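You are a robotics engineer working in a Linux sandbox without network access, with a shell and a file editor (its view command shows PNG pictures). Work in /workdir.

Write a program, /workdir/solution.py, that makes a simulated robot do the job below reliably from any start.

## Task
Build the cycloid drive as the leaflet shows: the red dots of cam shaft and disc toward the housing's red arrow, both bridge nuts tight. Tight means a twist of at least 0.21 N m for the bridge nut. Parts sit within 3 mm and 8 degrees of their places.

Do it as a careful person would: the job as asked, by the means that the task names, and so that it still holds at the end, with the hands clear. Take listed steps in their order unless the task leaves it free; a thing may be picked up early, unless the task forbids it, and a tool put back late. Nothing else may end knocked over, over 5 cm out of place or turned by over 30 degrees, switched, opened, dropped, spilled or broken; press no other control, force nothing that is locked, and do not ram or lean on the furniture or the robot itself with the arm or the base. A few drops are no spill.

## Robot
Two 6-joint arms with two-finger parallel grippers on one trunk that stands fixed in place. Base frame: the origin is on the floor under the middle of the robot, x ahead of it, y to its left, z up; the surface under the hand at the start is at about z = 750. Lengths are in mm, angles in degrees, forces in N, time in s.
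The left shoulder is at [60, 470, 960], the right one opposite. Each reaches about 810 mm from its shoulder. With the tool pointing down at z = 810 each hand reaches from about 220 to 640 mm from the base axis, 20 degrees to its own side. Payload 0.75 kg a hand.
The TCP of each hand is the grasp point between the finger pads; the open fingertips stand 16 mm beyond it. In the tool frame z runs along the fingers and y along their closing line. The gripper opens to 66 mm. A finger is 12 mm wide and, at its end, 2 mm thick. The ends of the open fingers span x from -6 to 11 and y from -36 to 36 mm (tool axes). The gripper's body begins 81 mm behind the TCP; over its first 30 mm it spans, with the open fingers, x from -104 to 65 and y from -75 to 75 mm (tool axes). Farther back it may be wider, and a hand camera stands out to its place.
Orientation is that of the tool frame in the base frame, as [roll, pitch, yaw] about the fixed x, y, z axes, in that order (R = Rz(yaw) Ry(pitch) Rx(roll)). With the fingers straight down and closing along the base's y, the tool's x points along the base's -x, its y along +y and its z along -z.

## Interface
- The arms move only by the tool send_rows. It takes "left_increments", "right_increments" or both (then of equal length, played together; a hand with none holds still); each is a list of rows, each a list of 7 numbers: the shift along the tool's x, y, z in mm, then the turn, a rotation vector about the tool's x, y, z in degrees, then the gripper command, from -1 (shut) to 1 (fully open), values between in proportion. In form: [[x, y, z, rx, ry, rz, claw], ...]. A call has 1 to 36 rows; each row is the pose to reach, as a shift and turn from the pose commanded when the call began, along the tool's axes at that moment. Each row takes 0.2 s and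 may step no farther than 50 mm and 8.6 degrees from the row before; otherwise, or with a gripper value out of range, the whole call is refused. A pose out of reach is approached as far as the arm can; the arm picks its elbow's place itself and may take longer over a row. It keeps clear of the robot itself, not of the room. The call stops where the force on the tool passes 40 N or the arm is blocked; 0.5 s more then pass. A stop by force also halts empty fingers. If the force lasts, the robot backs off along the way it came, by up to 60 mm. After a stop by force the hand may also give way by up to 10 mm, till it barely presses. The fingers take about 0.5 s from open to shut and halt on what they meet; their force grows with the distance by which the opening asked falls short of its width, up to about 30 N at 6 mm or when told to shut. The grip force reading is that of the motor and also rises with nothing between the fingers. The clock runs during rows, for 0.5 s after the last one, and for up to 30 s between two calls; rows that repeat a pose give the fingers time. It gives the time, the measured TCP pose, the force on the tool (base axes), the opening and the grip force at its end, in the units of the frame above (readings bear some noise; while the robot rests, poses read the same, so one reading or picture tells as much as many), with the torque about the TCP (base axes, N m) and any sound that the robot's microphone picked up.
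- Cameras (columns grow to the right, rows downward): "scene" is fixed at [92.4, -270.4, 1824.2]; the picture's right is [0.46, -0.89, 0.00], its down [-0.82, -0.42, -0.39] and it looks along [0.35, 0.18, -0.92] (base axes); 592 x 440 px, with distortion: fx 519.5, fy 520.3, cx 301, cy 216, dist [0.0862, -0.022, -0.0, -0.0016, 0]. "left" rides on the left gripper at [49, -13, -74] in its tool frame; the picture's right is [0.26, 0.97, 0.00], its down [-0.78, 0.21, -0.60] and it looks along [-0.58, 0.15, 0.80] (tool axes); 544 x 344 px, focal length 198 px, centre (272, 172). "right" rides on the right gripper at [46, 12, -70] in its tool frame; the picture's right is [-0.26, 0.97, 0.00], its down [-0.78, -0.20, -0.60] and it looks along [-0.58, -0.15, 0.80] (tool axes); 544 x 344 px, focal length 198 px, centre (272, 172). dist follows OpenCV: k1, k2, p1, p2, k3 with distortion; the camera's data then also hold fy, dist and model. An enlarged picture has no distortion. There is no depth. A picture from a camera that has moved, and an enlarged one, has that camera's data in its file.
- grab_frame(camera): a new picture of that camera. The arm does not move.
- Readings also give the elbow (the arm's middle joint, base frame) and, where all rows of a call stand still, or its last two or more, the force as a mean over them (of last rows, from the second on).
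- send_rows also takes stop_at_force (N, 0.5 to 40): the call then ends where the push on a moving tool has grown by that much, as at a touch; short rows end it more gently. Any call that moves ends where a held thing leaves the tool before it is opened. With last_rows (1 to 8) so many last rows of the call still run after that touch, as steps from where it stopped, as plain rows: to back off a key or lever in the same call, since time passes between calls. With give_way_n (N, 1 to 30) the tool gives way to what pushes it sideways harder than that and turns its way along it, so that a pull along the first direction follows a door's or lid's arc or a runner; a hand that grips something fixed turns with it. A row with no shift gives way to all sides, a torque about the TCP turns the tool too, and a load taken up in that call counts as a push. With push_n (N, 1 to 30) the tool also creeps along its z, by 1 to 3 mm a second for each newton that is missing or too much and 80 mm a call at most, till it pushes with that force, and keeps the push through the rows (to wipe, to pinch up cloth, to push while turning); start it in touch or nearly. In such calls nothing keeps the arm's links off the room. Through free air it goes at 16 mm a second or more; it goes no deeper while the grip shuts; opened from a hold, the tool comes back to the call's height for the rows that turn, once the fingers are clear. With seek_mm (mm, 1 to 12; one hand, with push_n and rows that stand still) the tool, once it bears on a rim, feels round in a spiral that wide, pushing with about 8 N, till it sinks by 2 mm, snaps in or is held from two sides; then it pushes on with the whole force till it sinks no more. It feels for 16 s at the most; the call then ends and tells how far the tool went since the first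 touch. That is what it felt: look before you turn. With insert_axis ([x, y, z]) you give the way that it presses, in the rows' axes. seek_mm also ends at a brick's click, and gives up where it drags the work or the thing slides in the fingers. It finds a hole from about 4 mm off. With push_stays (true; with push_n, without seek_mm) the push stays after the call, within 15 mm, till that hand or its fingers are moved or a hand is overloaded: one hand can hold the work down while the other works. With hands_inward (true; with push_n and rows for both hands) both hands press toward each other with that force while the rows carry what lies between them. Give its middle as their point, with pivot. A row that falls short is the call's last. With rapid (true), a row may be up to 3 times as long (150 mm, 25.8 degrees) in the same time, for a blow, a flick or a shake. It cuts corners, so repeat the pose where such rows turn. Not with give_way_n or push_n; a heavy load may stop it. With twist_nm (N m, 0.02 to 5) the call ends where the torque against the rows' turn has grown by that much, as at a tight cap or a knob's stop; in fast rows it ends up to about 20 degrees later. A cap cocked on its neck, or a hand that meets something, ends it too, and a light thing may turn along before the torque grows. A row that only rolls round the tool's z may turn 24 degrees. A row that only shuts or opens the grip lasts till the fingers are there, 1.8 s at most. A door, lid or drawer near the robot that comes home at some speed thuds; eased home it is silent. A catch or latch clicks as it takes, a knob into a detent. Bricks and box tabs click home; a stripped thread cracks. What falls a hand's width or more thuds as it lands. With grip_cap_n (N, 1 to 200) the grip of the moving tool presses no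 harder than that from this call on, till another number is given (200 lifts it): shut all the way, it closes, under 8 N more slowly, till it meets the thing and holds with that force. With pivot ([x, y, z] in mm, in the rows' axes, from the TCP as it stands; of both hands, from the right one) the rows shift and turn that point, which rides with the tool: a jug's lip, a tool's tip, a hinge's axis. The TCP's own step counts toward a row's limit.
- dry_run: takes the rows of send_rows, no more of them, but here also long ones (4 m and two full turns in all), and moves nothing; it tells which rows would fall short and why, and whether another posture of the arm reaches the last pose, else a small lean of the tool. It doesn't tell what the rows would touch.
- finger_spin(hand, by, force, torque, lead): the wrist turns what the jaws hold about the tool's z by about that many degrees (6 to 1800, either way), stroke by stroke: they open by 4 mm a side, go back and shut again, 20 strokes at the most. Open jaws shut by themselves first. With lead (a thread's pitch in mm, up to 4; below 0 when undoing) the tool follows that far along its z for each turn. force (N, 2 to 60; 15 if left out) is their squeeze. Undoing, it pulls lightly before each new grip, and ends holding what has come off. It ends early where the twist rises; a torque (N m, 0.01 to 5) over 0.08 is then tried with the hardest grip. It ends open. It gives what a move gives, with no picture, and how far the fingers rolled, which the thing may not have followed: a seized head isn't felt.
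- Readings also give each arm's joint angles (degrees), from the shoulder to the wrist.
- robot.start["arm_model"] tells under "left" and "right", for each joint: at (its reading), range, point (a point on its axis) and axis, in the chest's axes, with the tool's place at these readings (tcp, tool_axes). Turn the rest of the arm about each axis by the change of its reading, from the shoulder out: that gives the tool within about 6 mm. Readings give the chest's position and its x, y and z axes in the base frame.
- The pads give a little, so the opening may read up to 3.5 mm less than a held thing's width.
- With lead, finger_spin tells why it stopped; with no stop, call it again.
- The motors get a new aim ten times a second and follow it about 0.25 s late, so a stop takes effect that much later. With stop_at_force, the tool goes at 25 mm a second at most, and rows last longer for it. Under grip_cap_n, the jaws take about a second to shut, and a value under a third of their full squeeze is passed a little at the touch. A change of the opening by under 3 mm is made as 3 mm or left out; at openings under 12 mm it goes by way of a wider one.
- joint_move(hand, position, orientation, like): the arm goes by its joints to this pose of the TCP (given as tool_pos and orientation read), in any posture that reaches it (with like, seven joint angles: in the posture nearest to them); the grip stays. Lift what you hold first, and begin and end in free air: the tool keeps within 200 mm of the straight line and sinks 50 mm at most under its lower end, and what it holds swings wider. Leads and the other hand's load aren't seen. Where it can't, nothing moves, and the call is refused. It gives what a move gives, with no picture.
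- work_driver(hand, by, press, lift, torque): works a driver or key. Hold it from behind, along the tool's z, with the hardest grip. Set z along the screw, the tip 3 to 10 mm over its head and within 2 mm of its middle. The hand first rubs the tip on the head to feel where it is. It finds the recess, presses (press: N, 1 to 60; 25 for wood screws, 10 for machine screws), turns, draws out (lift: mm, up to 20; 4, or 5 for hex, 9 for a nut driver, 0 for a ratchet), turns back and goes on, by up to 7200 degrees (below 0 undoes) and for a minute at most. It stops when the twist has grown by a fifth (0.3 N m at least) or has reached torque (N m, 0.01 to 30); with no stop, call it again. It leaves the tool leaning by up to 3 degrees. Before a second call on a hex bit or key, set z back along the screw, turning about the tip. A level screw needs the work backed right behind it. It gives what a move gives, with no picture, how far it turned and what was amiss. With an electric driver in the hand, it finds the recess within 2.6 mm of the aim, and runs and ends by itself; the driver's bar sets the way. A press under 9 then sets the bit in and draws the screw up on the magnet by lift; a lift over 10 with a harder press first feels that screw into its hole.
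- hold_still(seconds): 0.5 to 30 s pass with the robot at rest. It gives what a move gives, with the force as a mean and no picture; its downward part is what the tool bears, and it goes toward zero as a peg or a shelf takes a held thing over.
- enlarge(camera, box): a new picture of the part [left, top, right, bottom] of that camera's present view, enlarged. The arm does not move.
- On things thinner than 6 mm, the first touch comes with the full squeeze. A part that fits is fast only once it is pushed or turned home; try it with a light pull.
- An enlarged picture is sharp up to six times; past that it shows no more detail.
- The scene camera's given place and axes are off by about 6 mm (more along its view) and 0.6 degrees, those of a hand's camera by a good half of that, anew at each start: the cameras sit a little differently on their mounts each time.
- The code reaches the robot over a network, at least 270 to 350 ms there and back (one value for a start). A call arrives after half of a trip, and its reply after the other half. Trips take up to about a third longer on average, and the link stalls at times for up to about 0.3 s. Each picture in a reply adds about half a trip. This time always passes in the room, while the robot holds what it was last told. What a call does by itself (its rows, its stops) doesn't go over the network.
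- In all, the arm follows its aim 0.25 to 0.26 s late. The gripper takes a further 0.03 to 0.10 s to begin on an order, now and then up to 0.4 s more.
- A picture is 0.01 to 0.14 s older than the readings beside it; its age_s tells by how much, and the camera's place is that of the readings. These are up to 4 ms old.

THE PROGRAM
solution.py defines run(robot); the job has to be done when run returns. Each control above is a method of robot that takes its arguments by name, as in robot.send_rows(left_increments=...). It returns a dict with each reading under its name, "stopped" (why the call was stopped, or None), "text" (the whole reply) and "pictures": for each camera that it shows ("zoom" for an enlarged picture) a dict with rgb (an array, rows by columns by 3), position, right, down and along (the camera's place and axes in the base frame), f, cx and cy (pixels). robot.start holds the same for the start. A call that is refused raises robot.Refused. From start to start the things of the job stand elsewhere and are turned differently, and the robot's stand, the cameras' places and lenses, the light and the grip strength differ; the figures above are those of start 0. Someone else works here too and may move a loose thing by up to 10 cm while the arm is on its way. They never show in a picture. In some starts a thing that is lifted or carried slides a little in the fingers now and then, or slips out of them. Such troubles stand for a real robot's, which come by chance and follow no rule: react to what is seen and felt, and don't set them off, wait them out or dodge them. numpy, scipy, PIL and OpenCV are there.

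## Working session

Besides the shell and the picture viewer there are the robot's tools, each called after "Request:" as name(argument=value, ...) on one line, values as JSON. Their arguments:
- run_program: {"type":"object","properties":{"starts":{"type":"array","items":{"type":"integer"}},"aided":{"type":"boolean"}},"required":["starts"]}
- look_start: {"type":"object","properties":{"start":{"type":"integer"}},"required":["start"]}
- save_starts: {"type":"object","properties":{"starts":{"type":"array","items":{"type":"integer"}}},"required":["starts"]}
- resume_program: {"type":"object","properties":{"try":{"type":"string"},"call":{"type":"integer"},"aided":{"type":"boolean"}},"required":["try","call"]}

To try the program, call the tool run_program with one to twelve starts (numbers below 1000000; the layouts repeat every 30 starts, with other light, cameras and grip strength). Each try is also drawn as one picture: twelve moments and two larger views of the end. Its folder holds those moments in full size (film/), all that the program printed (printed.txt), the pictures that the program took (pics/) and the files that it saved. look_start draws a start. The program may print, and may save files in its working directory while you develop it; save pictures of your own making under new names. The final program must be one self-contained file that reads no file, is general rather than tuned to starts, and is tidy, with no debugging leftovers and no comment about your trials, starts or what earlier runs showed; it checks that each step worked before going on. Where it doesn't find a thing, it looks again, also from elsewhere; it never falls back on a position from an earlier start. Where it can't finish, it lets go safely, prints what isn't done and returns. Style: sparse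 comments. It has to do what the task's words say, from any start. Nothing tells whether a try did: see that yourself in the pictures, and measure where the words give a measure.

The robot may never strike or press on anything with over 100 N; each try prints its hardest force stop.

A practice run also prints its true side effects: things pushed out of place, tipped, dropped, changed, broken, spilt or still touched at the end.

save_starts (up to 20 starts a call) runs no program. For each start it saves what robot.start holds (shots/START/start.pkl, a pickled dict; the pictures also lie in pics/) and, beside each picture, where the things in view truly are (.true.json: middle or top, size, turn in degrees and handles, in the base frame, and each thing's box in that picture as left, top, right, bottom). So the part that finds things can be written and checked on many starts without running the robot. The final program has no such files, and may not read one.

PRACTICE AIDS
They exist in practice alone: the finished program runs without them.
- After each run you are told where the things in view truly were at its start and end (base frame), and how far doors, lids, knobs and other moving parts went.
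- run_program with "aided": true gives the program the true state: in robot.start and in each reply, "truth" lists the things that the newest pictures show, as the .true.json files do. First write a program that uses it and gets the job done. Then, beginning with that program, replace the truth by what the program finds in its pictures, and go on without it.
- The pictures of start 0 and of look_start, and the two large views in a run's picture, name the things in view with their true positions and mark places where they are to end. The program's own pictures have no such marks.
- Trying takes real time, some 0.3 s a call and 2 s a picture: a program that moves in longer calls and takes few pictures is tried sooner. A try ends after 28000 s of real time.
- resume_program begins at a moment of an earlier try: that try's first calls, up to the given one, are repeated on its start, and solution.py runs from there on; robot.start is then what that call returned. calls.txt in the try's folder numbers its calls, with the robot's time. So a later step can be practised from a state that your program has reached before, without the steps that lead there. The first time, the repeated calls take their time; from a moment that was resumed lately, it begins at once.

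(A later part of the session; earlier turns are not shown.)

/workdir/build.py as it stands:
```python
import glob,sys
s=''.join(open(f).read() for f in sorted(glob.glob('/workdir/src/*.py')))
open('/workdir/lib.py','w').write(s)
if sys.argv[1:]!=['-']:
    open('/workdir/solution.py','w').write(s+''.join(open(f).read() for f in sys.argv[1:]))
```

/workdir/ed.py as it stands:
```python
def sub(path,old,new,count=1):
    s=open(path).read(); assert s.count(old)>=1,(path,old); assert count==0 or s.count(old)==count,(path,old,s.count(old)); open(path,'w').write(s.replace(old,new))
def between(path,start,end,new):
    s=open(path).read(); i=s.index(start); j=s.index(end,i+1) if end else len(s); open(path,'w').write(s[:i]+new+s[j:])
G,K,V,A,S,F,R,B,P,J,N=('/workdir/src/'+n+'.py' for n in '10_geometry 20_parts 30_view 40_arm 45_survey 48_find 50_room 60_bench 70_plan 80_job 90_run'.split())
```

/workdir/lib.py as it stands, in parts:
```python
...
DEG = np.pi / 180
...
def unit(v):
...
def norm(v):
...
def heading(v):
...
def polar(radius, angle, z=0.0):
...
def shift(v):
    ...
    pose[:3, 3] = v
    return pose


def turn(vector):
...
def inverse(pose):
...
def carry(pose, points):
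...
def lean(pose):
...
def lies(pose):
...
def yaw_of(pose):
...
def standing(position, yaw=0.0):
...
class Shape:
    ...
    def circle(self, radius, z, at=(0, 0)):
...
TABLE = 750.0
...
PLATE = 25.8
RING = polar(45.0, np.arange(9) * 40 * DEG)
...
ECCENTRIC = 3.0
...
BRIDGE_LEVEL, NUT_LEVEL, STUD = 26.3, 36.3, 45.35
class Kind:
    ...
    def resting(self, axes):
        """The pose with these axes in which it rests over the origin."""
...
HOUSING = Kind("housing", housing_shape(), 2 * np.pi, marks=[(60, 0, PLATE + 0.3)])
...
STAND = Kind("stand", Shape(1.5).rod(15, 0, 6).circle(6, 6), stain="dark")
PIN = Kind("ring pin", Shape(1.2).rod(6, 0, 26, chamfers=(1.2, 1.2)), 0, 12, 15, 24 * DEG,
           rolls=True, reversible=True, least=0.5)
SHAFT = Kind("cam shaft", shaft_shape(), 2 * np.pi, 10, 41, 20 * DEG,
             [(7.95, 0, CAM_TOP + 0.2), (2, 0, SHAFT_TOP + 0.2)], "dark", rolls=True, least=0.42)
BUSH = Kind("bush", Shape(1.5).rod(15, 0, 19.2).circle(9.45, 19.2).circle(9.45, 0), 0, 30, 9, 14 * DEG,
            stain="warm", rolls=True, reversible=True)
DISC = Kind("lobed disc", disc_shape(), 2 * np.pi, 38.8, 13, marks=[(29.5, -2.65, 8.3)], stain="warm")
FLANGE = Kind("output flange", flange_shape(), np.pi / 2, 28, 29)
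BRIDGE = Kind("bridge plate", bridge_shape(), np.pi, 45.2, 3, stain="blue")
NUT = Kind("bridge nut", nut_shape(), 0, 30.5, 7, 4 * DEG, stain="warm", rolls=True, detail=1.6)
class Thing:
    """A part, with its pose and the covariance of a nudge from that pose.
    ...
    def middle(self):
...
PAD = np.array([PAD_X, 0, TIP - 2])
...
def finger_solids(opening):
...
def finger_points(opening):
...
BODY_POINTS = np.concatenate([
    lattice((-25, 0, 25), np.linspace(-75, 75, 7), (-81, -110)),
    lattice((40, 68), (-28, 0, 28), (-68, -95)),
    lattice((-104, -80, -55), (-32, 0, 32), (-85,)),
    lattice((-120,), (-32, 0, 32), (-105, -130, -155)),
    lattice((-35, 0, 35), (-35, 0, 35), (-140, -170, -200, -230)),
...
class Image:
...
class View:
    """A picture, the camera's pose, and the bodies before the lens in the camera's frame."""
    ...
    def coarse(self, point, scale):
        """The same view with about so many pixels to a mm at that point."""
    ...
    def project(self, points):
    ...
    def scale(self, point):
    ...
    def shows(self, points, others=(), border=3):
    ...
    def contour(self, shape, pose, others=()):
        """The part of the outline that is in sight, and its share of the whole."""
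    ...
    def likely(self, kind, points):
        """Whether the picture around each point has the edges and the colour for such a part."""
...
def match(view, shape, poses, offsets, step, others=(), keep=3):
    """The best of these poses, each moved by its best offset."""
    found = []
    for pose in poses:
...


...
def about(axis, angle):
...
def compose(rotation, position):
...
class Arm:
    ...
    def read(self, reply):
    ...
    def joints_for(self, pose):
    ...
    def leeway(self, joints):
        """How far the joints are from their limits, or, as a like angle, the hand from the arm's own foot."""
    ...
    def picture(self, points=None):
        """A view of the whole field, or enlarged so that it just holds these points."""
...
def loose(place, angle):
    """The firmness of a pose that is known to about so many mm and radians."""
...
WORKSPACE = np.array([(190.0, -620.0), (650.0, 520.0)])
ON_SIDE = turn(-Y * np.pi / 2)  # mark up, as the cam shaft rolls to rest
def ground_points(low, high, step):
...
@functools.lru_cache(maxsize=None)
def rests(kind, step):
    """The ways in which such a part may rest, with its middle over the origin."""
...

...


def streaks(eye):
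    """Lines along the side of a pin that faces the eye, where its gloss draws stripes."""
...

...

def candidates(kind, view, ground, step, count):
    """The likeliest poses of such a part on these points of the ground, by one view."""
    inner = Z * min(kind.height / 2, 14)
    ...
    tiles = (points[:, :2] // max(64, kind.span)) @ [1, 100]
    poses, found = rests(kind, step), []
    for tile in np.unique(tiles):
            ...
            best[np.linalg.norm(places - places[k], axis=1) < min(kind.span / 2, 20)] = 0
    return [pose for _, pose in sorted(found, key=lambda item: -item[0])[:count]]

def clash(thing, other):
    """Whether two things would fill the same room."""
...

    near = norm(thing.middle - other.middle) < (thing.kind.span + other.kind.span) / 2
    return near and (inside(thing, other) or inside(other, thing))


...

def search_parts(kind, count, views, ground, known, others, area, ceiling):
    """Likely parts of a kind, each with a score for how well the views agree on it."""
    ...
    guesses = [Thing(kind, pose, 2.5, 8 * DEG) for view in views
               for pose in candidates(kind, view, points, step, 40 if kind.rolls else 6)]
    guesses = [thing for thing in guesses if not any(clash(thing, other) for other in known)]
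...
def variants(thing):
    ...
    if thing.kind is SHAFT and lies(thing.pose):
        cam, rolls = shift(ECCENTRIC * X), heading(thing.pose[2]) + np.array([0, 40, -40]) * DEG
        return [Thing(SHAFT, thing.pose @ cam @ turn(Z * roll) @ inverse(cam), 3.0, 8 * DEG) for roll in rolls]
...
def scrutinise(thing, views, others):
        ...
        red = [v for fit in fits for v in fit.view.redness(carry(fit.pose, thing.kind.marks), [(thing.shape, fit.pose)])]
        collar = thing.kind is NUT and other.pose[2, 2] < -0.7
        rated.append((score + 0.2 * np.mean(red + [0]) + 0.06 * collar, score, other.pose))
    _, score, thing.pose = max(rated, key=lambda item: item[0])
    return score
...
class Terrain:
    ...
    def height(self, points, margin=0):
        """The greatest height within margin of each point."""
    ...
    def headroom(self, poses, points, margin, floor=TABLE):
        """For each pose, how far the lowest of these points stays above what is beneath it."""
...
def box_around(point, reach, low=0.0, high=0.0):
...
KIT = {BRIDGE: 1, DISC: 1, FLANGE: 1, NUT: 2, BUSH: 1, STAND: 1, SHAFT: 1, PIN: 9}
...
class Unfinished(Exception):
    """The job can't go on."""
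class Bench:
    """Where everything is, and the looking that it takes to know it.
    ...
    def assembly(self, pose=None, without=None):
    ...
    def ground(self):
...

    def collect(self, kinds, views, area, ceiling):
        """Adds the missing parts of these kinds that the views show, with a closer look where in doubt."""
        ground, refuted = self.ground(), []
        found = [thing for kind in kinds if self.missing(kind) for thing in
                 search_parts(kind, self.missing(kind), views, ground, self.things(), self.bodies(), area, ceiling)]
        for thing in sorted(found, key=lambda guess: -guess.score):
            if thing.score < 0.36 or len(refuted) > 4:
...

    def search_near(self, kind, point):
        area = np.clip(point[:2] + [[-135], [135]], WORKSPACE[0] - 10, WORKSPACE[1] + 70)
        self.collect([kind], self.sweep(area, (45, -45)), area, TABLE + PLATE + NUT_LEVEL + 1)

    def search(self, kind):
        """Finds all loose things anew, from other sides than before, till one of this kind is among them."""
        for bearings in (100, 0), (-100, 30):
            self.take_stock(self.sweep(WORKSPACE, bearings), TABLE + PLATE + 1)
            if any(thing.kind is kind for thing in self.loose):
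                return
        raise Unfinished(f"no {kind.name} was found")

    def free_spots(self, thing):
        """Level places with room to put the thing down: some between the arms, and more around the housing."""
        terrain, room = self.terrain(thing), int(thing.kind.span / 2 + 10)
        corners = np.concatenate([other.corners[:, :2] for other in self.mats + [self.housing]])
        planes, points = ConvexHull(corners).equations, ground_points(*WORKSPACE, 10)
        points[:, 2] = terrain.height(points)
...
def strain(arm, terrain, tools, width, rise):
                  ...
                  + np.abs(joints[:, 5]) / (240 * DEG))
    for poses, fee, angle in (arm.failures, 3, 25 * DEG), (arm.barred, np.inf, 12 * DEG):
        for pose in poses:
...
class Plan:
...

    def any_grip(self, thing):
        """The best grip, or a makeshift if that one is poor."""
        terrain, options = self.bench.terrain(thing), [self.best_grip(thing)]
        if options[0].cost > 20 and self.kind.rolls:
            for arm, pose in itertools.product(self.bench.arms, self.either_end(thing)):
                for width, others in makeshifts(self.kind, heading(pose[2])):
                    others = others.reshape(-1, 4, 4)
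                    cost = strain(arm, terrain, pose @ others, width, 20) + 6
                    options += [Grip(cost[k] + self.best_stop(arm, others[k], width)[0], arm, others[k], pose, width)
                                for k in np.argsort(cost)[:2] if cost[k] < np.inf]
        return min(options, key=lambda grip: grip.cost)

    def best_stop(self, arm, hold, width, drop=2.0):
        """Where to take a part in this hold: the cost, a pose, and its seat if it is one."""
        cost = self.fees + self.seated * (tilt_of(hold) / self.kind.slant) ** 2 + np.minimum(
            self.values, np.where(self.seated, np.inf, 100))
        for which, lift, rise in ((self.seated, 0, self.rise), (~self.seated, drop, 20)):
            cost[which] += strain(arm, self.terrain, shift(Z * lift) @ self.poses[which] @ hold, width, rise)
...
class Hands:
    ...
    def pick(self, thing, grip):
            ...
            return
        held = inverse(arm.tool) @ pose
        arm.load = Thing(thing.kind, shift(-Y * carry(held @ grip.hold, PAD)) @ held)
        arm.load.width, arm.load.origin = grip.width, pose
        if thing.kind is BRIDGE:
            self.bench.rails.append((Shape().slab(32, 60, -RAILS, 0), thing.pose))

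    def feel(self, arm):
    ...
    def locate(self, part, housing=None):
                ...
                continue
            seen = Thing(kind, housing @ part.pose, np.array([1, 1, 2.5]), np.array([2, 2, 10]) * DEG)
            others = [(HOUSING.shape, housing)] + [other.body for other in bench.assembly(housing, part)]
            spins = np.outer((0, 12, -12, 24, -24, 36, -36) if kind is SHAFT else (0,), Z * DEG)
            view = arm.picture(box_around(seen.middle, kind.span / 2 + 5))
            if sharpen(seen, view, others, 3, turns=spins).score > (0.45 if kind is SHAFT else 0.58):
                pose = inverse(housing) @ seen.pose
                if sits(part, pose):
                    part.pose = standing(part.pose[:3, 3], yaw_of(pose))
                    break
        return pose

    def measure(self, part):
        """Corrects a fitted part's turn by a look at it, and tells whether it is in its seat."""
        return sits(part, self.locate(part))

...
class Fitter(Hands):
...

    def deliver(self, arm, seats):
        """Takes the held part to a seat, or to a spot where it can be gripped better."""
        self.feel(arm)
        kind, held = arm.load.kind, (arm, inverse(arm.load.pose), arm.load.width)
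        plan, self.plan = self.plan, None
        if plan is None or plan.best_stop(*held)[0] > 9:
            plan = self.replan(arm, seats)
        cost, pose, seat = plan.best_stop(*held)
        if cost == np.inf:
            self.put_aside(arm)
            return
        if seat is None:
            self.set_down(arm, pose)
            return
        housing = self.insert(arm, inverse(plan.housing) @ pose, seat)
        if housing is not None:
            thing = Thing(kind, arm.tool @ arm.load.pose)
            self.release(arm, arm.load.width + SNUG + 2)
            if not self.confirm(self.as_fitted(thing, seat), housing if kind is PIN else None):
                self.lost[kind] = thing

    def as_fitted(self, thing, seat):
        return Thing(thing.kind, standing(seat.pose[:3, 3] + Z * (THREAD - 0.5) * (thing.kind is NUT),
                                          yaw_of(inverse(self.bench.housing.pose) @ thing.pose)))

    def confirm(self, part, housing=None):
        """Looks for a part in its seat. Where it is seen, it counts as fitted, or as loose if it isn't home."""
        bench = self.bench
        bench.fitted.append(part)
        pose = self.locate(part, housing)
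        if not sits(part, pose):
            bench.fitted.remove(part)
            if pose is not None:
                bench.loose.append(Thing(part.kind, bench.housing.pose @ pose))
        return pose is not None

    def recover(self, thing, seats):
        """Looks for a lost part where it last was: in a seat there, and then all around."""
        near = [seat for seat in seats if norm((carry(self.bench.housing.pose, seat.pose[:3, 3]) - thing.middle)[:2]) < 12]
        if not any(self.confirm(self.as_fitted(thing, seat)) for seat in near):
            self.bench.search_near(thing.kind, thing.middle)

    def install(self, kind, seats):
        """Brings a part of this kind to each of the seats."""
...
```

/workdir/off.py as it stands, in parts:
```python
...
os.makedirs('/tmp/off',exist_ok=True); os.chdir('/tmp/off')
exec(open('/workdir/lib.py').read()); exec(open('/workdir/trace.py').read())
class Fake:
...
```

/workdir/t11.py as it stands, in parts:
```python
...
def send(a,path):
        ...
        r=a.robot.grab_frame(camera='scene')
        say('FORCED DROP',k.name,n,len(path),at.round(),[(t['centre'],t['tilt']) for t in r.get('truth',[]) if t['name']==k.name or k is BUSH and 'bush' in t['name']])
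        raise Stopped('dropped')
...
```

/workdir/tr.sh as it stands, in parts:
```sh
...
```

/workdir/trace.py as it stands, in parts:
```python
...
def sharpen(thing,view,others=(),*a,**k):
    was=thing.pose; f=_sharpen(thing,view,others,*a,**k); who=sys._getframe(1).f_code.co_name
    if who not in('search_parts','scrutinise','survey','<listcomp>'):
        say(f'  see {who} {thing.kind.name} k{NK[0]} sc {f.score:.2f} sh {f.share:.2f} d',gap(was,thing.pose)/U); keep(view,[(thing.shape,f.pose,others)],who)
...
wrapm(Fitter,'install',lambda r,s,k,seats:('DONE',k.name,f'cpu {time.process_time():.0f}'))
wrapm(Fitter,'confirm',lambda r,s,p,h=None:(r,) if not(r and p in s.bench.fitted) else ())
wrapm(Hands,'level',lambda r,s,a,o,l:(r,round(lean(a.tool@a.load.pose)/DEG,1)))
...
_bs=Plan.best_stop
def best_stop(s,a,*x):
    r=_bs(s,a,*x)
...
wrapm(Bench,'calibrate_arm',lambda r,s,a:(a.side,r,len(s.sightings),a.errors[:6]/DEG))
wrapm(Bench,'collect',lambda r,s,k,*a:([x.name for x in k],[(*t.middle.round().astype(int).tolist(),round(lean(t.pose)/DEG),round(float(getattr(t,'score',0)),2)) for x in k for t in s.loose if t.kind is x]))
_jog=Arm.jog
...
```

View /workdir/v/m.png

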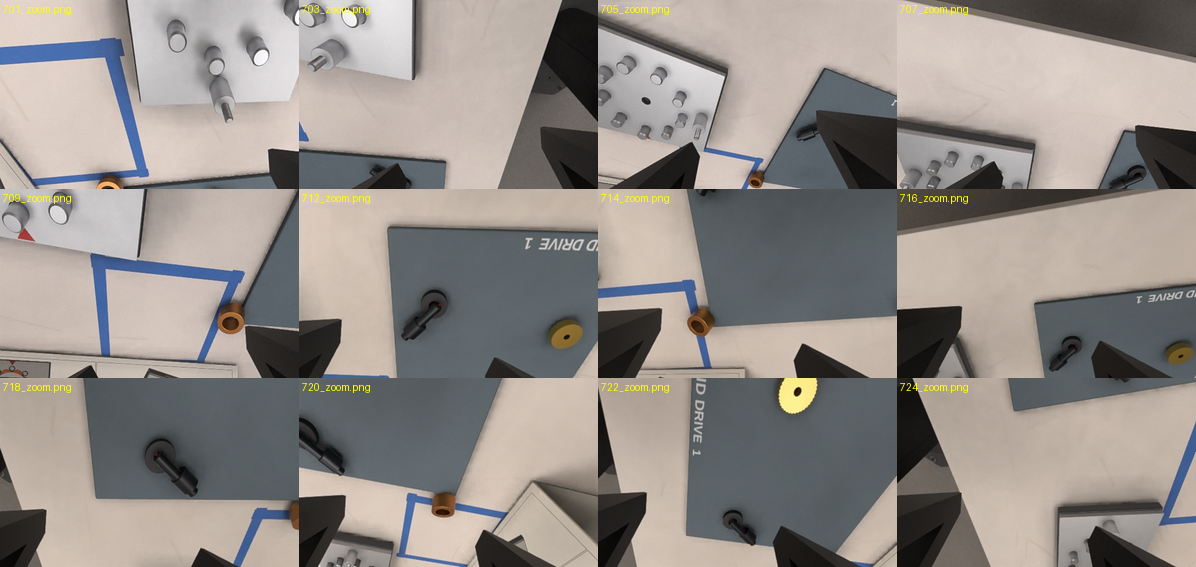

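```bash
cd /workdir; python3 montage.py v/m.png 2 0.8 runs/038_start11/k05[34]*.jpg runs/038_start11/film/11*.png; cat > g11.py <<'EOF'
exec(open('/workdir/why.py').read().split("if __name__")[0])
f,b=load(last('038_start11')); t=[t for t in b.loose if t.kind is PIN][0]; print(t.middle,t.pose[:3,2])
ter=b.terrain(t)
p=Plan(b,t,[],True)
for pose in p.either_end(t):
  for arm in b.arms:
    for width,H in [(12,p.holds)]+makeshifts(PIN,heading(pose[2])):
        H=H.reshape(-1,4,4); T=pose@H; j=arm.joints_for(T); c=strain(arm,ter,T,width,20)
        ok=(tilt_of(T)<56*DEG); lee=arm.leeway(j)
        sn=ter.headroom(T,finger_points(width+7),1); bo=ter.headroom(T,BODY_POINTS,12)
        print(arm.side,width,'reach',(ok&(lee>0)).sum(),'fingers',(ok&(lee>0)&(sn>.3)).sum(),'body',(ok&(lee>0)&(sn>.3)&(bo>4)).sum(),[(round(tilt_of(T[k])/DEG),T[k,:3,2].round(1).tolist(),T[k,:3,0].round(1).tolist(),round(bo[k])) for k in np.where(ok&(lee>0)&(sn>.3)&(bo>-25))[0][:3]])
EOF
python3 g11.py
```

```text
[205.75 318.7  756.  ] [ 0.78 -0.62 -0.  ]
left 12 reach 62 fingers 4 body 1 [(45, [-0.6, 0.4, -0.7], [-0.6, 0.4, 0.7], -19), (38, [-0.5, 0.4, -0.8], [-0.6, 0.5, 0.6], 2), (28, [-0.4, 0.3, -0.9], [-0.7, 0.5, 0.5], 17)]
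left 26.0 reach 13 fingers 1 body 0 []
left 12 reach 92 fingers 4 body 2 [(40, [-0.5, 0.4, -0.8], [-0.6, 0.5, 0.6], -4), (30, [-0.4, 0.3, -0.9], [-0.7, 0.5, 0.5], 16), (20, [-0.3, 0.2, -0.9], [-0.7, 0.6, 0.3], 11)]
left 12 reach 95 fingers 4 body 2 [(40, [-0.5, 0.4, -0.8], [-0.6, 0.5, 0.6], -4), (30, [-0.4, 0.3, -0.9], [-0.7, 0.5, 0.5], 16), (20, [-0.3, 0.2, -0.9], [-0.7, 0.6, 0.3], 12)]
right 12 reach 0 fingers 0 body 0 []
right 26.0 reach 0 fingers 0 body 0 []
right 12 reach 0 fingers 0 body 0 []
right 12 reach 0 fingers 0 body 0 []
left 12 reach 29 fingers 0 body 0 []
left 26.0 reach 13 fingers 1 body 0 []
left 12 reach 90 fingers 3 body 1 [(40, [-0.5, 0.4, -0.8], [-0.6, 0.5, 0.6], -4), (30, [-0.4, 0.3, -0.9], [-0.7, 0.5, 0.5], 16)]
left 12 reach 87 fingers 3 body 1 [(40, [-0.5, 0.4, -0.8], [-0.6, 0.5, 0.6], -4), (30, [-0.4, 0.3, -0.9], [-0.7, 0.5, 0.5], 13)]
right 12 reach 0 fingers 0 body 0 []
right 26.0 reach 0 fingers 0 body 0 []
right 12 reach 0 fingers 0 body 0 []
right 12 reach 0 fingers 0 body 0 []
```

View /workdir/v/m.png

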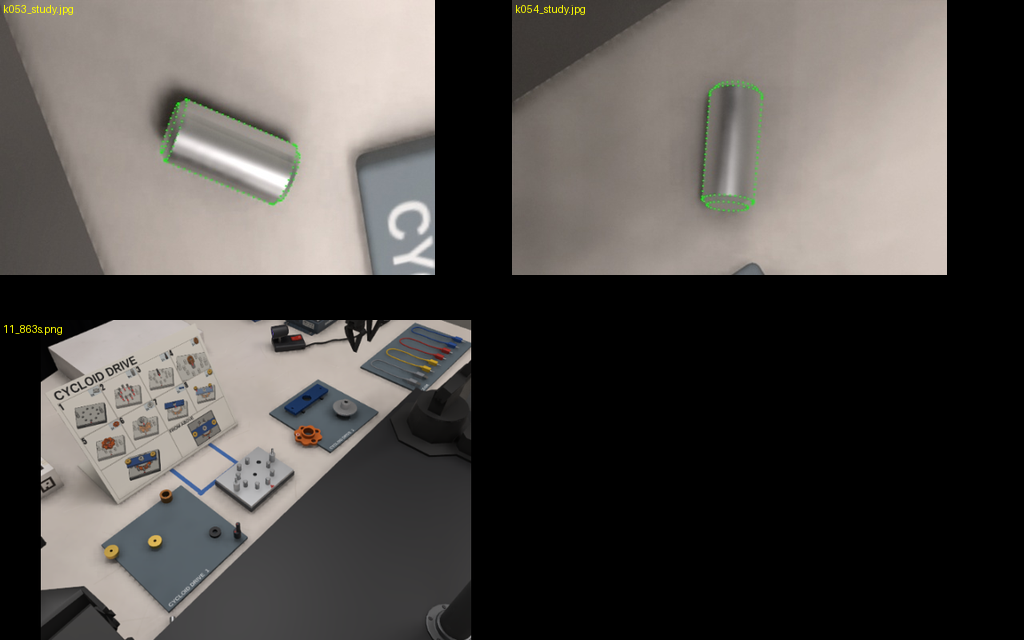

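```bash
cd /workdir; cat > /tmp/e.py <<'EOF'
exec(open('/workdir/ed.py').read())
between(F,'def rests','def streaks','''def rests(kind, step, askew):
    """The ways in which such a part may rest, with its middle over the origin; askew, propped up on something."""
    def yaws(arc, radius):
        count = int(arc * radius / (2.5 * step)) + 1
        return [turn(Z * arc * k / count) for k in range(count)]

    poses = yaws(kind.period / (4 if askew and kind is DISC else 1), {SHAFT: ECCENTRIC, FLANGE: 0}.get(kind, kind.radius))
    if askew and kind is BRIDGE:
        poses = [pose @ turn(way * tilt * DEG) for pose in poses for tilt in ((X * 12), (Y * 25)) for way in (1, -1)]
    elif askew or kind is BUSH:
        tilts = {DISC: (20, 38), FLANGE: (20, 54), BUSH: (0, 24), NUT: (24,)}.get(kind, ())
        poses = [turn(axis) @ pose for pose in poses for tilt in tilts
                 for axis in polar(tilt * DEG, np.arange(8 if tilt else 1) * np.pi / 4)]
    if kind.rolls:
        poses += [yaw @ turn(Y * pitch * DEG) @ ON_SIDE for pitch in ((-40, -18, 18, 40) if askew else (0,))
                  for yaw in yaws(np.pi * (2 - kind.reversible), kind.span / 2.5)]
    return np.array([kind.resting(pose) for pose in poses])


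''')
sub(F,'def candidates(kind, view, ground, step, count):\n    """The likeliest poses of such a part on these points of the ground, by one view."""','def candidates(kind, poses, view, ground, step):\n    """The likeliest of these poses on these points of the ground, by one view."""')
sub(F,'poses, found = rests(kind, step), []','found = []')
sub(F,'key=lambda item: -item[0])[:count]]','key=lambda item: -item[0])[:40 if kind.rolls else 6]]')
sub(F,'def search_parts(kind, count, views, ground, known, others, area, ceiling):','def search_parts(kind, count, views, ground, known, others, area, ceiling, askew):')
sub(F,'for pose in candidates(kind, view, points, step, 40 if kind.rolls else 6)]','for pose in candidates(kind, rests(kind, step, askew), view, points, step)]')
sub(F,'''    near = norm(thing.middle - other.middle) < (thing.kind.span + other.kind.span) / 2
    return near and''','''    near = norm(thing.middle - other.middle) < (thing.kind.span + other.kind.span) / 2
    propped = other.kind is STAND and lies(thing.pose)
    return near and not propped and''')
sub(F,'heading(thing.pose[2]) + np.array([0, 40, -40]) * DEG','heading(thing.pose[2]) + np.arange(8) * np.pi / 4')
sub(B,'def collect(self, kinds, views, area, ceiling):','def collect(self, kinds, views, area, ceiling, askew=False):')
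sub(B,'''        found = [thing for kind in kinds if self.missing(kind) for thing in
                 search_parts(kind, self.missing(kind), views, ground, self.things(), self.bodies(), area, ceiling)]
''','''        found = [thing for kind in kinds if self.missing(kind) for thing in search_parts(
            kind, self.missing(kind), views, ground, self.things(), self.bodies(), area, ceiling, askew)]
''')
between(B,'    def search_near','    def free_spots','''    def search_near(self, kind, point):
        area = np.clip(point[:2] + [[-150], [150]], WORKSPACE[0] - 10, WORKSPACE[1] + 70)
        views = self.sweep(area, (45, -45))
        for askew in (False, True):
            self.collect([kind], views, area, TABLE + PLATE + NUT_LEVEL + 1, askew)

    def search(self, kind):
        """Finds all loose things anew, from other sides than before, till one of this kind is among them."""
        for bearings in (100, 0), (-100, 30):
            views = self.sweep(WORKSPACE, bearings)
            self.take_stock(views, TABLE + PLATE + 1)
            self.collect([kind], views, WORKSPACE, TABLE + PLATE + NUT_LEVEL + 1, askew=True)
            if any(thing.kind is kind for thing in self.loose):
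                return
        raise Unfinished(f"no {kind.name} was found")

''')
between(P,'    def any_grip','    def best_stop','''    def any_grip(self, thing):
        """The best grip, or a makeshift if that one is poor. A skewed grip turns the thing as the fingers shut."""
        terrain, options = self.bench.terrain(thing), [self.best_grip(thing)]
        for skews in (0,), (20, -20):
            if min(grip.cost for grip in options) < (20 if len(skews) == 1 else np.inf) or not self.kind.rolls:
                break
            for arm, pose, skew in itertools.product(self.bench.arms, self.either_end(thing), skews):
                for width, others in makeshifts(self.kind, heading(pose[2])):
                    others = others.reshape(-1, 4, 4)
                    pads = carry(pose, others[:, :3, :3] @ PAD + others[:, :3, 3])
                    tools = compose(about(2, skew * DEG), pads - pads @ about(2, skew * DEG).T) @ pose @ others
                    cost = strain(arm, terrain, tools, width, 20) + 6
                    options += [Grip(cost[k] + self.best_stop(arm, others[k], width)[0], arm, inverse(pose) @ tools[k],
                                     pose, width) for k in np.argsort(cost)[:2] if cost[k] < np.inf]
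        return min(options, key=lambda grip: grip.cost)

''')
sub(P,'(arm.barred, np.inf, 12 * DEG)','(arm.barred, np.inf, 8 * DEG)')
sub(J,'''        held = inverse(arm.tool) @ pose
        arm.load = Thing(thing.kind, shift(-Y * carry(held @ grip.hold, PAD)) @ held)
''','''        held = inverse(arm.tool) @ pose
        pad = carry(held @ grip.hold, PAD)
        if thing.kind.rolls and abs(held[1, 2]) < 0.7:
            held = shift(pad) @ turn(np.cross(held[:3, 2], unit(held[:3, 2] * (1 - Y)))) @ shift(-pad) @ held
        arm.load = Thing(thing.kind, shift(-Y * pad) @ held)
''')
between(J,'            seen = Thing(kind, housing @ part.pose, np.array([1, 1, 2.5])','        return pose\n\n    def measure','''            others = [(HOUSING.shape, housing)] + [other.body for other in bench.assembly(housing, part)]
            view = arm.picture(box_around(carry(housing, part.middle), kind.span / 2 + 5))
            spins = np.outer((0, 12, -12, 24, -24, 36, -36) if kind is SHAFT else (0,), Z * DEG)
            guesses = [Thing(kind, housing @ part.pose @ turn(Z * yaw), np.array([1, 1, 2.5]), np.array([2, 2, 10]) * DEG)
                       for yaw in np.arange(5 if kind is SHAFT and part is bench.fitted[-1] else 1) * 72 * DEG]
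            score, seen = max(((sharpen(guess, view, others, 3, turns=spins).score, inverse(housing) @ guess.pose)
                               for guess in guesses), key=lambda item: item[0])
            if score > (0.45 if kind is SHAFT else 0.58) and (seen - part.pose)[2, 3] > -4.5:
                pose = seen
                if sits(part, pose):
                    part.pose = standing(part.pose[:3, 3], yaw_of(pose))
                    break
''')
sub(J,'''    return pose is not None and norm((pose - part.pose)[:2, 3]) < 2.8 and -4.5 < (pose - part.pose)[2, 3] < 2.8 \\
        and lean(pose) < 6 * DEG
''','''    return (pose is not None and norm((pose - part.pose)[:2, 3]) < 2.8 and (pose - part.pose)[2, 3] < 2.8
            and lean(pose) < 6 * DEG)
''')
between(J,'    def deliver','    def install','''    def deliver(self, arm, seats):
        """Takes the held part to a seat, or to a spot where it can be gripped better."""
        self.feel(arm)
        bench, kind, held = self.bench, arm.load.kind, (arm, inverse(arm.load.pose), arm.load.width)
        plan, self.plan = self.plan, None
        if plan is None or plan.best_stop(*held)[0] > 9:
            plan = self.replan(arm, seats)
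        cost, pose, seat = plan.best_stop(*held)
        if cost == np.inf:
            self.put_aside(arm)
            return
        if seat is None:
            self.set_down(arm, pose)
            return
        housing = self.insert(arm, inverse(plan.housing) @ pose, seat)
        if housing is None:
            return
        thing = Thing(kind, arm.tool @ arm.load.pose)
        self.release(arm, arm.load.width + SNUG + 2)
        fitted, pose = self.confirm(thing, seat, housing if kind is PIN else None)
        if pose is None:
            self.lost[kind] = thing
        elif not fitted:
            bench.loose.append(Thing(kind, bench.housing.pose @ pose))

    def confirm(self, thing, seat, housing=None):
        """Looks for a part in a seat, and counts it as fitted if it is home. Gives that, and the pose seen."""
        part = Thing(thing.kind, standing(seat.pose[:3, 3] + Z * (THREAD - 0.5) * (thing.kind is NUT),
                                          yaw_of(inverse(self.bench.housing.pose) @ thing.pose)))
        self.bench.fitted.append(part)
        pose = self.locate(part, housing)
        if not sits(part, pose):
            self.bench.fitted.remove(part)
        return sits(part, pose), pose

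    def recover(self, thing, seats):
        """Looks for a lost part where it last was: in a seat there, and then all around."""
        for seat in seats:
            near = norm((carry(self.bench.housing.pose, seat.pose[:3, 3]) - thing.middle)[:2]) < 12
            if near and self.confirm(thing, seat)[0]:
                return
        self.bench.search_near(thing.kind, thing.middle)

''')
T='/workdir/trace.py'
sub(T,"wrapm(Fitter,'confirm',lambda r,s,p,h=None:(r,) if not(r and p in s.bench.fitted) else ())","wrapm(Fitter,'confirm',lambda r,s,*a:(r[0],))")
sub(T,"""wrapm(Bench,'collect',lambda r,s,k,*a:(""","""wrapm(Bench,'collect',lambda r,s,k,*a,**kw:(f'cpu {time.process_time():.0f}',""")
sub(T,"if who not in('search_parts','scrutinise','survey','<listcomp>'):","if who=='<genexpr>': who='locate'\n    if who not in('search_parts','scrutinise','survey','<listcomp>') and (who!='locate' or f.score>.45 or thing.kind is not SHAFT):")
EOF
python3 /tmp/e.py; python3 build.py -; cat > g11.py <<'EOF'
exec(open('/workdir/why.py').read().split("if __name__")[0])
for k in KIT: print(k.name,[len(rests(k,float(np.clip(k.span/28,1.8,3.5)),a)) for a in (False,True)])
f,b=load(last('038_start11')); t=[t for t in b.loose if t.kind is PIN][0]
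seats=[Seat(hole - 8 * Z, 0, (8,)) for hole in RING][:2]
p=Plan(b,t,seats,True)
for _ in range(8):
    g=p.any_grip(t); T=g.pose@g.hold; print(round(g.cost,1),g.width,T[:3,3].round(),T[:3,2].round(2),T[:3,0].round(2),(g.arm.joints_for(T)/DEG).round()); g.arm.barred.append(T)
    if g.cost==np.inf: break
EOF
python3 g11.py; tail -3 runs/038_start11/calls.txt; ls runs/038_start11/state_f4*
```

```text
bridge plate [30, 120]
lobed disc [35, 144]
output flange [1, 16]
bridge nut [20, 84]
bush [19, 49]
stand [1, 0]
cam shaft [33, 116]
ring pin [9, 32]
116.3 12 [212. 314. 767.] [-0.39  0.31 -0.87] [-0.68  0.54  0.5 ] [-45.  36. 117.   1.  57.  -2.]
117.4 12 [219. 308. 768.] [-0.27  0.21 -0.94] [-0.74  0.58  0.34] [-45.  31. 122.   1.  47.  -3.]
115.5 12 [220. 311. 768.] [-0.32  0.11 -0.94] [-0.89  0.3   0.34] [-40.  31. 123.  -6.  46. -12.]
115.8 12 [212. 313. 769.] [-0.16  0.05 -0.98] [ 0.93 -0.31 -0.17] [-44.  24. 131.  -4.  34. 163.]
116.0 26.0 [214. 324. 766.] [-0.43 -0.26 -0.87] [-0.74 -0.45  0.5 ] [-23.  31. 130. -31.  44. -22.]
116.5 12 [222. 310. 767.] [-0.47  0.16 -0.87] [-0.82  0.27  0.5 ] [-38.  37. 116.  -7.  57. -10.]
116.7 26.0 [209. 321. 770.] [-0.43 -0.26 -0.87] [ 0.74  0.45 -0.5 ] [-24.  30. 131. -32.  44. 157.]
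116.7 12 [218. 311. 768.] [-0.16  0.05 -0.98] [-0.93  0.31  0.17] [-43.  25. 130.  -3.  34. -17.]
432 858.7 s dry_run
433 862.2 s send_rows
434 862.8 s grab_frame
runs/038_start11/state_f423.pkl
```

```bash
cd /workdir; cat > /tmp/e.py <<'EOF'
exec(open('/workdir/ed.py').read())
sub(P,'''        for skews in (0,), (20, -20):
            if min(grip.cost for grip in options) < (20 if len(skews) == 1 else np.inf) or not self.kind.rolls:
''','''        for skews, poor in ((0,), 20), ((20, -20), 100):
            if min(grip.cost for grip in options) < poor or not self.kind.rolls:
''')
EOF
python3 /tmp/e.py; sed -i "s/say('FORCED DROP',k.name,n,len(path),at.round(),\[(t\['centre'\],t\['tilt'\]) for t in r.get('truth',\[\]) if t\['name'\]==k.name or k is BUSH and 'bush' in t\['name'\]\])/say('FORCED DROP',k.name,n,len(path),at.round(),[(t['centre'],t['tilt']) for t in r.get('truth',[]) if t['name'].endswith(k.name) and (k is not PIN or t['centre'][2] not in (771,781))])/" t11.py
cat >> t11.py <<'EOF'
_col=Bench.collect
def collect(b,kinds,views,area,ceiling,askew=False):
    if not askew and len(views)<20:
        pickle.dump(dict(kind=kinds[0].name,area=area,ceiling=ceiling,views=[(v.rgb,v.focal,v.centre,v.pose) for v in views]),open(f'views_{NOW[1]}.pkl','wb')); dump(type('F',(),dict(bench=b)),f'v{NOW[1]}')
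    return _col(b,kinds,views,area,ceiling,askew)
Bench.collect=collect
EOF
cat > t12.py <<'EOF'
DROPS.clear(); DROPS[SHAFT]=6
def run(robot): resume(robot,'/workdir/runs/038_start11/state_f423.pkl','pins','shaft')
EOF
python3 build.py trace.py t11.py t12.py
```

```text
(no output)
```

Request:
resume_program(try="runs/038_start11", call=423, aided=true)

```text
start 11: the program ran to its end; ended at 1747 s after 424 calls; force stops 0; side effects: none; picture: runs/039_start11/film.png
truly, at the start (base frame, mm): drive housing middle [339.0, -74.0, 786.0], turned -91.0 degrees; ring pin middle [329.0, 185.0, 771.0], turned 107.0 degrees; ring pin middle [367.0, 153.0, 771.0], turned 162.0 degrees; ring pin middle [324.0, 283.0, 771.0], turned -152.0 degrees; ring pin middle [212.0, 236.0, 756.0], turned -91.0 degrees; ring pin middle [320.0, 140.0, 771.0], turned -76.0 degrees; ring pin middle [414.0, 144.0, 771.0], turned 114.0 degrees; ring pin middle [268.0, 221.0, 771.0], turned -147.0 degrees; ring pin middle [319.0, 323.0, 763.0], turned 128.0 degrees; ring pin middle [247.0, 145.0, 771.0], turned -52.0 degrees; cam shaft middle [247.0, 88.0, 786.0], turned 155.0 degrees; bronze bush middle [461.0, 124.0, 768.0], turned -5.0 degrees; lobed disc middle [333.0, -297.0, 768.0], turned 137.0 degrees; output flange middle [314.0, -454.0, 779.0], turned -131.0 degrees; bridge plate middle [431.0, -419.0, 770.0], turned -93.0 degrees; bridge nut middle [428.0, 306.0, 765.0], turned -106.0 degrees
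truly, at the end (base frame, mm): drive housing middle [339.0, -74.0, 786.0], turned -91.0 degrees; ring pin middle [294.0, -74.0, 781.0], turned 91.0 degrees; ring pin middle [304.0, -103.0, 781.0], turned 133.0 degrees; ring pin middle [331.0, -30.0, 781.0], turned 169.0 degrees; ring pin middle [361.0, -113.0, 781.0], turned -128.0 degrees; ring pin middle [381.0, -60.0, 781.0], turned -82.0 degrees; ring pin middle [381.0, -91.0, 781.0], turned 99.0 degrees; ring pin middle [362.0, -35.0, 781.0], turned -147.0 degrees; ring pin middle [330.0, -118.0, 781.0], turned -12.0 degrees; ring pin middle [304.0, -45.0, 781.0], turned -53.0 degrees; cam shaft middle [345.0, -45.0, 785.0], turned -7.0 degrees; bronze bush middle [459.0, 125.0, 768.0], turned -5.0 degrees; lobed disc middle [333.0, -297.0, 768.0], turned 137.0 degrees; output flange middle [314.0, -454.0, 779.0], turned -131.0 degrees; bridge plate middle [431.0, -419.0, 770.0], turned -93.0 degrees; bridge nut middle [426.0, 308.0, 765.0], turned -107.0 degrees
FAILED "solution.py", line 2130, in fetch
    bench.search(kind)
    ~~~~~~~~~~~~^^^^^^
  File "solution.py", line 2376, in g
    try: r=f(*a,**k)
           ~^^^^^^^^
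  File "solution.py", line 1618, in search
    raise Unfinished(f"no {kind.name} was found")
<run_path>.Unfinished: no cam shaft was found
```

```bash
cd /workdir; cat > f.sh <<'EOF'
#!/bin/bash
# f.sh run from to : recovery-level trace
./tr.sh $1 $2 $3 ${4:-135} | grep -v "enter\|press\|  seat \|insert\|wiggle\|see grip\|collect.*\[\]$\|stroke\|grip_again\|sweep\|  level\|SOUND\|search_near\|align_fl\|flange yaw\|ASTRAY\|  twist"
EOF
chmod +x f.sh; ./f.sh 039_start11 0 1400 | grep -v "bridge\|disc\|flange\|stand\|bush"; python3 montage.py v/m.png 3 0.6 $(ls runs/039_start11/k*study.jpg | tail -8) runs/039_start11/film/11*.png
```

```text
   858 #433   study ring pin k0 n2 sc 0.73 [205.93 317.3  755.81] lean 90.0 d [ 0.06 -1.55 -0.19 -0.1   0.09  0.84]
   858 #433   any_grip 22.4 left width 12 at [ 0. -0. 15.] hand tilt 28
   858 #434   BARRED [215.12 310.22 767.03]
   858 #434   any_grip 27.7 left width 12 at [-0.  0. 22.] hand tilt 20
   858 #435   BARRED [219.24 307.04 767.79]
   858 #435   any_grip 27.8 left width 12 at [-0.  0. 22.] hand tilt 20
   873 #442   grip left ring pin [206. 317. 756.] lean 90 tilt 71 [-0.29 -0.16 -1.37  0.17 -0.23  0.4 ] F[-2.  2.  4.] op10.5
   882 #444   inspect None [ 9.58  0.04 17.53] [-0.94 -0.01 -0.34]
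   882 #444   set_down raised Slipped()
   899 #452   set_down [380.81  80.81 764.  ] 90 0
   910 #456   study ring pin k5 n2 sc 0.81 [389.43  90.65 764.04] lean 90.0 d [-2.48  1.89  0.04  0.1   0.1   0.65]
   910 #456   any_grip 12.7 left width 12 at [ 1.  0. 16.] hand tilt 45
   929 #464   grip left ring pin [389.  91. 764.] lean 90 tilt 45 [-0.68  0.34 -1.17  0.59  0.19 -0.04] F[-3.  1.  3.] op10.5
   950 #473   set_down [260.  40. 750.] 0 0
   950 #473   any_grip 0.5 right width 12 at [-0. -0. 16.] hand tilt 7
   970 #482   grip right ring pin [260.  40. 763.] lean 0 tilt 7 [ 0.16 -0.26  0.91  0.13  0.15  0.02] F[4. 9. 0.] op10.5
   991 #494   locate (array([-0.17, -0.26,  0.24]), 0.4) ring pin yaw -165.0 
   991 #494   confirm True
   991 #494   install DONE ring pin cpu 14
  1005 #499   study cam shaft k14 n2 sc 0.14 [247.81  83.58 785.85] lean 0.0 d [ 0. -0.  0. -0.  0. 90.]
  1053 #521   study cam shaft k16 n2 sc 0.60 [240.39 125.06 769.18] lean 89.4 d [ -0.08   1.12   4.43 -32.75 138.25  -3.1 ]
  1053 #521   collect cpu 21 ['cam shaft'] [(240, 125, 770, 90, 0.52)]
  1053 #521   collect cpu 21 ['cam shaft'] [(240, 125, 770, 90, 0.52)]
  1067 #525   study cam shaft k18 n2 sc 0.62 [239.9  124.59 768.87] lean 88.8 d [-0.4  -0.44 -1.63  0.9   1.27  0.19]
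  1067 #525   any_grip 16.9 left width 10 at [-1. -0. 42.] hand tilt 47
  1067 #526   BARRED [241.85 145.36 781.82]
  1067 #526   any_grip 18.9 left width 10 at [-1. -0. 42.] hand tilt 40
  1067 #527   BARRED [238.64 144.57 783.2 ]
  1067 #527   any_grip 23.3 left width 10 at [ 1.  0. 41.] hand tilt 0
  1067 #528   BARRED [237.54 134.15 782.42]
  1067 #528   any_grip 23.5 left width 10 at [ 1.  1. 41.] hand tilt 15
  1084 #535   grip left cam shaft [240. 125. 770.] lean 90 tilt 90 [-0.42  1.2  -1.28  0.36 -0.07 -0.05] F[-2.  2.  4.] op8.5
  1097 #541 FORCED DROP cam shaft 19 22 [317. 208. 803.] [([312.0, 200.0, 767.0], 90)]
  1097 #541   set_down raised Stopped('dropped')
  1144 #569   study cam shaft k21 n2 sc 0.62 [310.88 199.6  765.13] lean 89.6 d [ -0.03   0.47  -0.15 112.   106.18  -8.03]
  1144 #569   collect cpu 31 ['cam shaft'] [(311, 200, 769, 90, 0.43)]
  1144 #569   collect cpu 31 ['cam shaft'] [(311, 200, 769, 90, 0.43)]
  1157 #573   study cam shaft k23 n2 sc 0.61 [312.14 198.44 760.88] lean 90.5 d [   1.24   -1.13   -8.33 -100.12 -100.96    0.53]
  1157 #573   any_grip 15.0 left width 10 at [ 1. -0. 42.] hand tilt 45
  1173 #580   grip left cam shaft [312. 198. 764.] lean 90 tilt 45 [ 0.47  0.21 -1.08  0.04  0.13 -0.13] F[1. 1. 4.] op8.8
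  1188 #586 FORCED DROP cam shaft 33 44 [350. -20. 906.] [([345.0, -45.0, 785.0], 90)]
```

View /workdir/v/m.png

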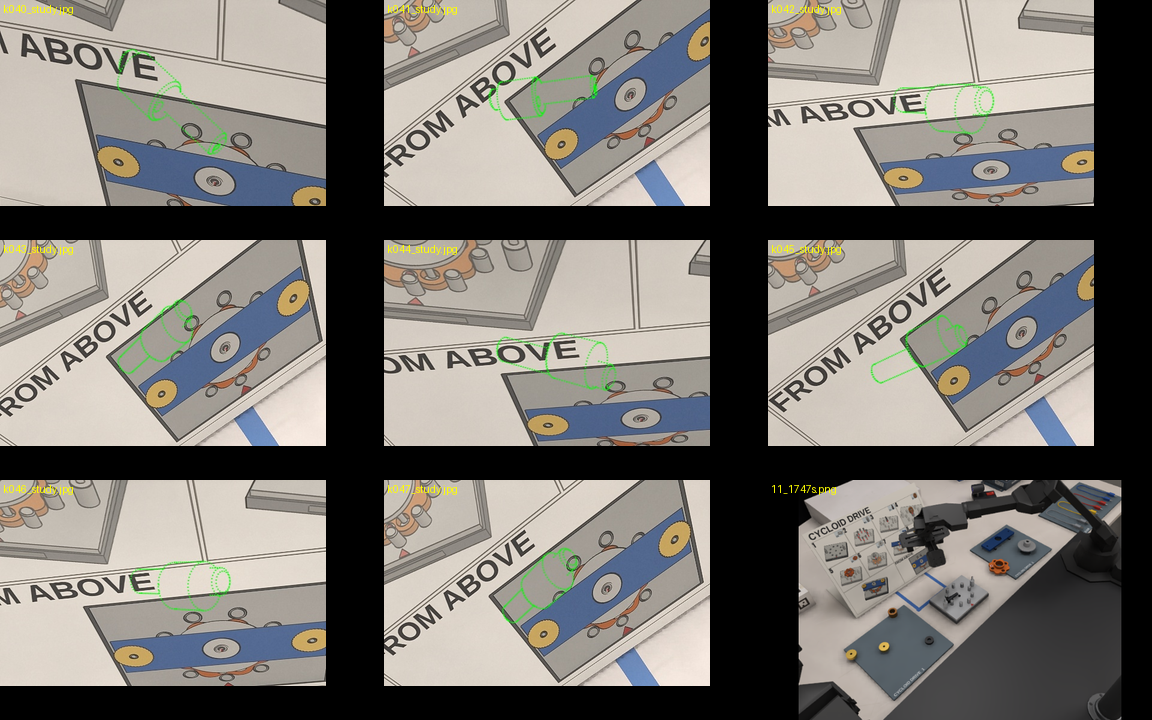

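```bash
cd /workdir; cat > v1.py <<'EOF'
exec(open('/workdir/off.py').read())
def case(run,n):
    f,b=load(f'{run}/state_v{n}.pkl'); d=pickle.load(open(f'/workdir/runs/{run}/views_{n}.pkl','rb')); arm=b.busy
    views=[View(Image(rgb),fo,c,p,[(finger_solids(66),inverse(arm.mount))]) for rgb,fo,c,p in d['views']]
    return b,KINDS[d['kind']],views,d['area'],d['ceiling']
def crops(views,point,r,name,things=(),others=()):
    out=[]
    for v in views:
        if v.shows(point[None],border=20)[0]:
            u=v.project(point); s=r*v.scale(point); k=150/s; M=np.array([[k,0,150-k*u[0]],[0,k,150-k*u[1]]])
            im=cv2.warpAffine(np.clip(255*(v.rgb/230.)**.7,0,255).astype(np.uint8),M,(300,300),flags=cv2.INTER_CUBIC)
            for t in things:
                for q in v.project(v.contour(t.shape,t.pose,others)[0]): cv2.circle(im,tuple(int(a) for a in (M@np.r_[q,1])*16),10,(0,255,0),-1,cv2.LINE_AA,4)
            out.append(im[...,::-1])
    cv2.imwrite('/workdir/v/'+name,np.concatenate(out[:5],1))
EOF
ls runs/039_start11/views*; cat > v2.py <<'EOF'
exec(open('/workdir/v1.py').read())
import glob
n=sorted(int(p.split('_')[-1][:-4]) for p in glob.glob('/workdir/runs/039_start11/views*'))[-1]
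b,kind,views,area,ceil=case('039_start11',n); P=np.array([345,-46,785.])
for askew in (False,True):
    found=search_parts(kind,1,views,b.ground(),b.things(),b.bodies(),area,ceil,askew)
    print([(t.middle.round(),round(t.score,2)) for t in sorted(found,key=lambda t:-t.score)[:4]])
    step=2.1; pts=ground_points(P[:2]-12,P[:2]+12,step); pts[:,2]=b.ground().height(pts)
    for v in views:
        if v.shows(P[None],border=20)[0]:
            c=candidates(kind,rests(kind,step,askew),v,pts,step); print('  ',v.coarse(P,1.8/step).likely(kind,pts+14*Z).mean().round(2),[(carry(p,kind.middle).round(),p[:3,2].round(1),any(clash(Thing(kind,p),o) for o in b.things())) for p in c[:2]])
crops(views,P,45,'m.png')
EOF
python3 v2.py; python3 montage.py v/m2.png 4 0.55 $(ls runs/039_start11/k0{08,09,10,14}*)
```

```text
runs/039_start11/views_516.pkl
runs/039_start11/views_565.pkl
runs/039_start11/views_607.pkl
[(array([416.,  45., 756.]), np.float64(0.33)), (array([414.,  43., 756.]), np.float64(0.33)), (array([319., -54., 782.]), np.float64(0.28)), (array([353.,  10., 790.]), np.float64(0.28))]
   0.77 [(array([348., -35., 782.]), array([-0.9,  0.4,  0. ]), True)]
   0.99 [(array([356., -47., 782.]), array([-0.4, -0.9,  0. ]), True), (array([339., -35., 782.]), array([ 0.3, -1. ,  0. ]), True)]
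   0.71 [(array([344., -43., 782.]), array([-1. , -0.2,  0. ]), True)]
   0.94 [(array([352., -43., 782.]), array([-0.2, -1. ,  0. ]), True)]
   0.77 [(array([346., -43., 782.]), array([0.9, 0.3, 0. ]), True)]
   0.86 [(array([350., -45., 782.]), array([-0.2, -1. ,  0. ]), True)]
   0.99 [(array([346., -45., 782.]), array([ 0.1, -1. ,  0. ]), True)]
[(array([306., -85., 797.]), np.float64(0.37)), (array([418.,   0., 771.]), np.float64(0.34)), (array([502., -86., 771.]), np.float64(0.31)), (array([460., 115., 779.]), np.float64(0.3))]
   0.77 [(array([341., -47., 797.]), array([-0.1,  0.8,  0.6]), True), (array([335., -35., 815.]), array([ 0.6,  0.4, -0.6]), True)]
   0.99 [(array([356., -52., 797.]), array([ 0.4, -0.7, -0.6]), False), (array([335., -52., 797.]), array([-0.5,  0.6,  0.6]), False)]
   0.71 [(array([344., -41., 789.]), array([ 0.8,  0.5, -0.3]), True)]
   0.94 [(array([333., -39., 797.]), array([ 0.2,  0.7, -0.6]), True), (array([350., -52., 789.]), array([-0.2, -0.9,  0.3]), True)]
   0.77 [(array([346., -45., 789.]), array([0.5, 0.8, 0.3]), False)]
   0.86 [(array([352., -45., 789.]), array([-0.2, -0.9, -0.3]), True), (array([333., -37., 797.]), array([ 0.4, -0.7,  0.6]), True)]
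   0.99 [(array([335., -43., 797.]), array([ 0.8, -0.1, -0.6]), False), (array([354., -54., 797.]), array([ 0.2,  0.7, -0.6]), True)]
```

View /workdir/v/m.png

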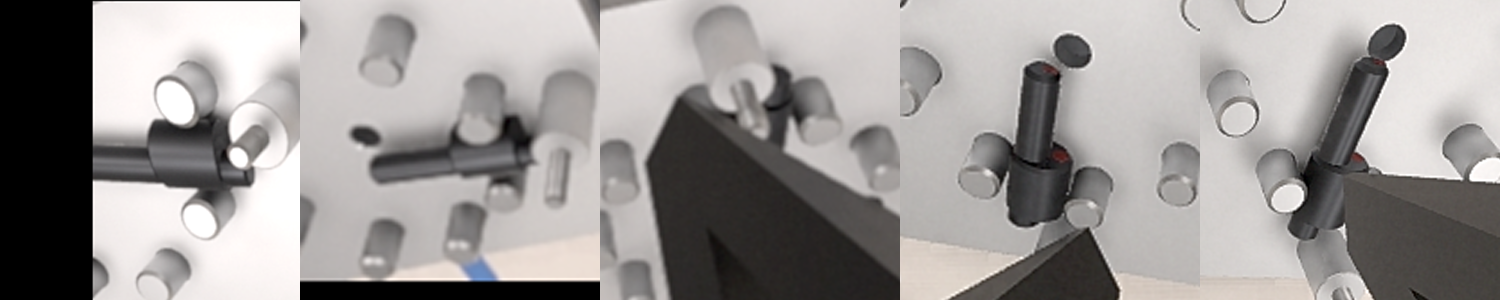

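```bash
cd /workdir; cat > /tmp/e.py <<'EOF'
exec(open('/workdir/ed.py').read())
sub(F,'''    near = norm(thing.middle - other.middle) < (thing.kind.span + other.kind.span) / 2
    propped = other.kind is STAND and lies(thing.pose)
    return near and not propped and''','''    near = norm(thing.middle - other.middle) < (thing.kind.span + other.kind.span) / 2
    propped = lies(thing.pose) and (other.kind is STAND or thing.kind is SHAFT and other.kind is PIN)
    return near and not propped and''')
sub(F,'''        collar = thing.kind is NUT and other.pose[2, 2] < -0.7
        rated.append((score + 0.2 * np.mean(red + [0]) + 0.06 * collar, score, other.pose))
''','''        favour = {NUT: other.pose[2, 2] < -0.7, SHAFT: other.pose[2, 0]}.get(thing.kind, 0)
        rated.append((score + 0.2 * np.mean(red + [0]) + 0.06 * favour, score, other.pose))
''')
EOF
python3 /tmp/e.py; python3 build.py -; python3 v2.py | grep -v "^  "; python3 montage.py v/m.png 4 0.6 $(ls runs/039_start11/k0{09,14,16,17,21,22,23,24}*)
```

```text
[(array([351., -44., 782.]), np.float64(0.48)), (array([416.,  45., 756.]), np.float64(0.33)), (array([414.,  43., 756.]), np.float64(0.33)), (array([319., -54., 782.]), np.float64(0.28))]
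[(array([306., -85., 797.]), np.float64(0.37)), (array([418.,   0., 771.]), np.float64(0.34)), (array([502., -86., 771.]), np.float64(0.31)), (array([460., 115., 779.]), np.float64(0.3))]
```

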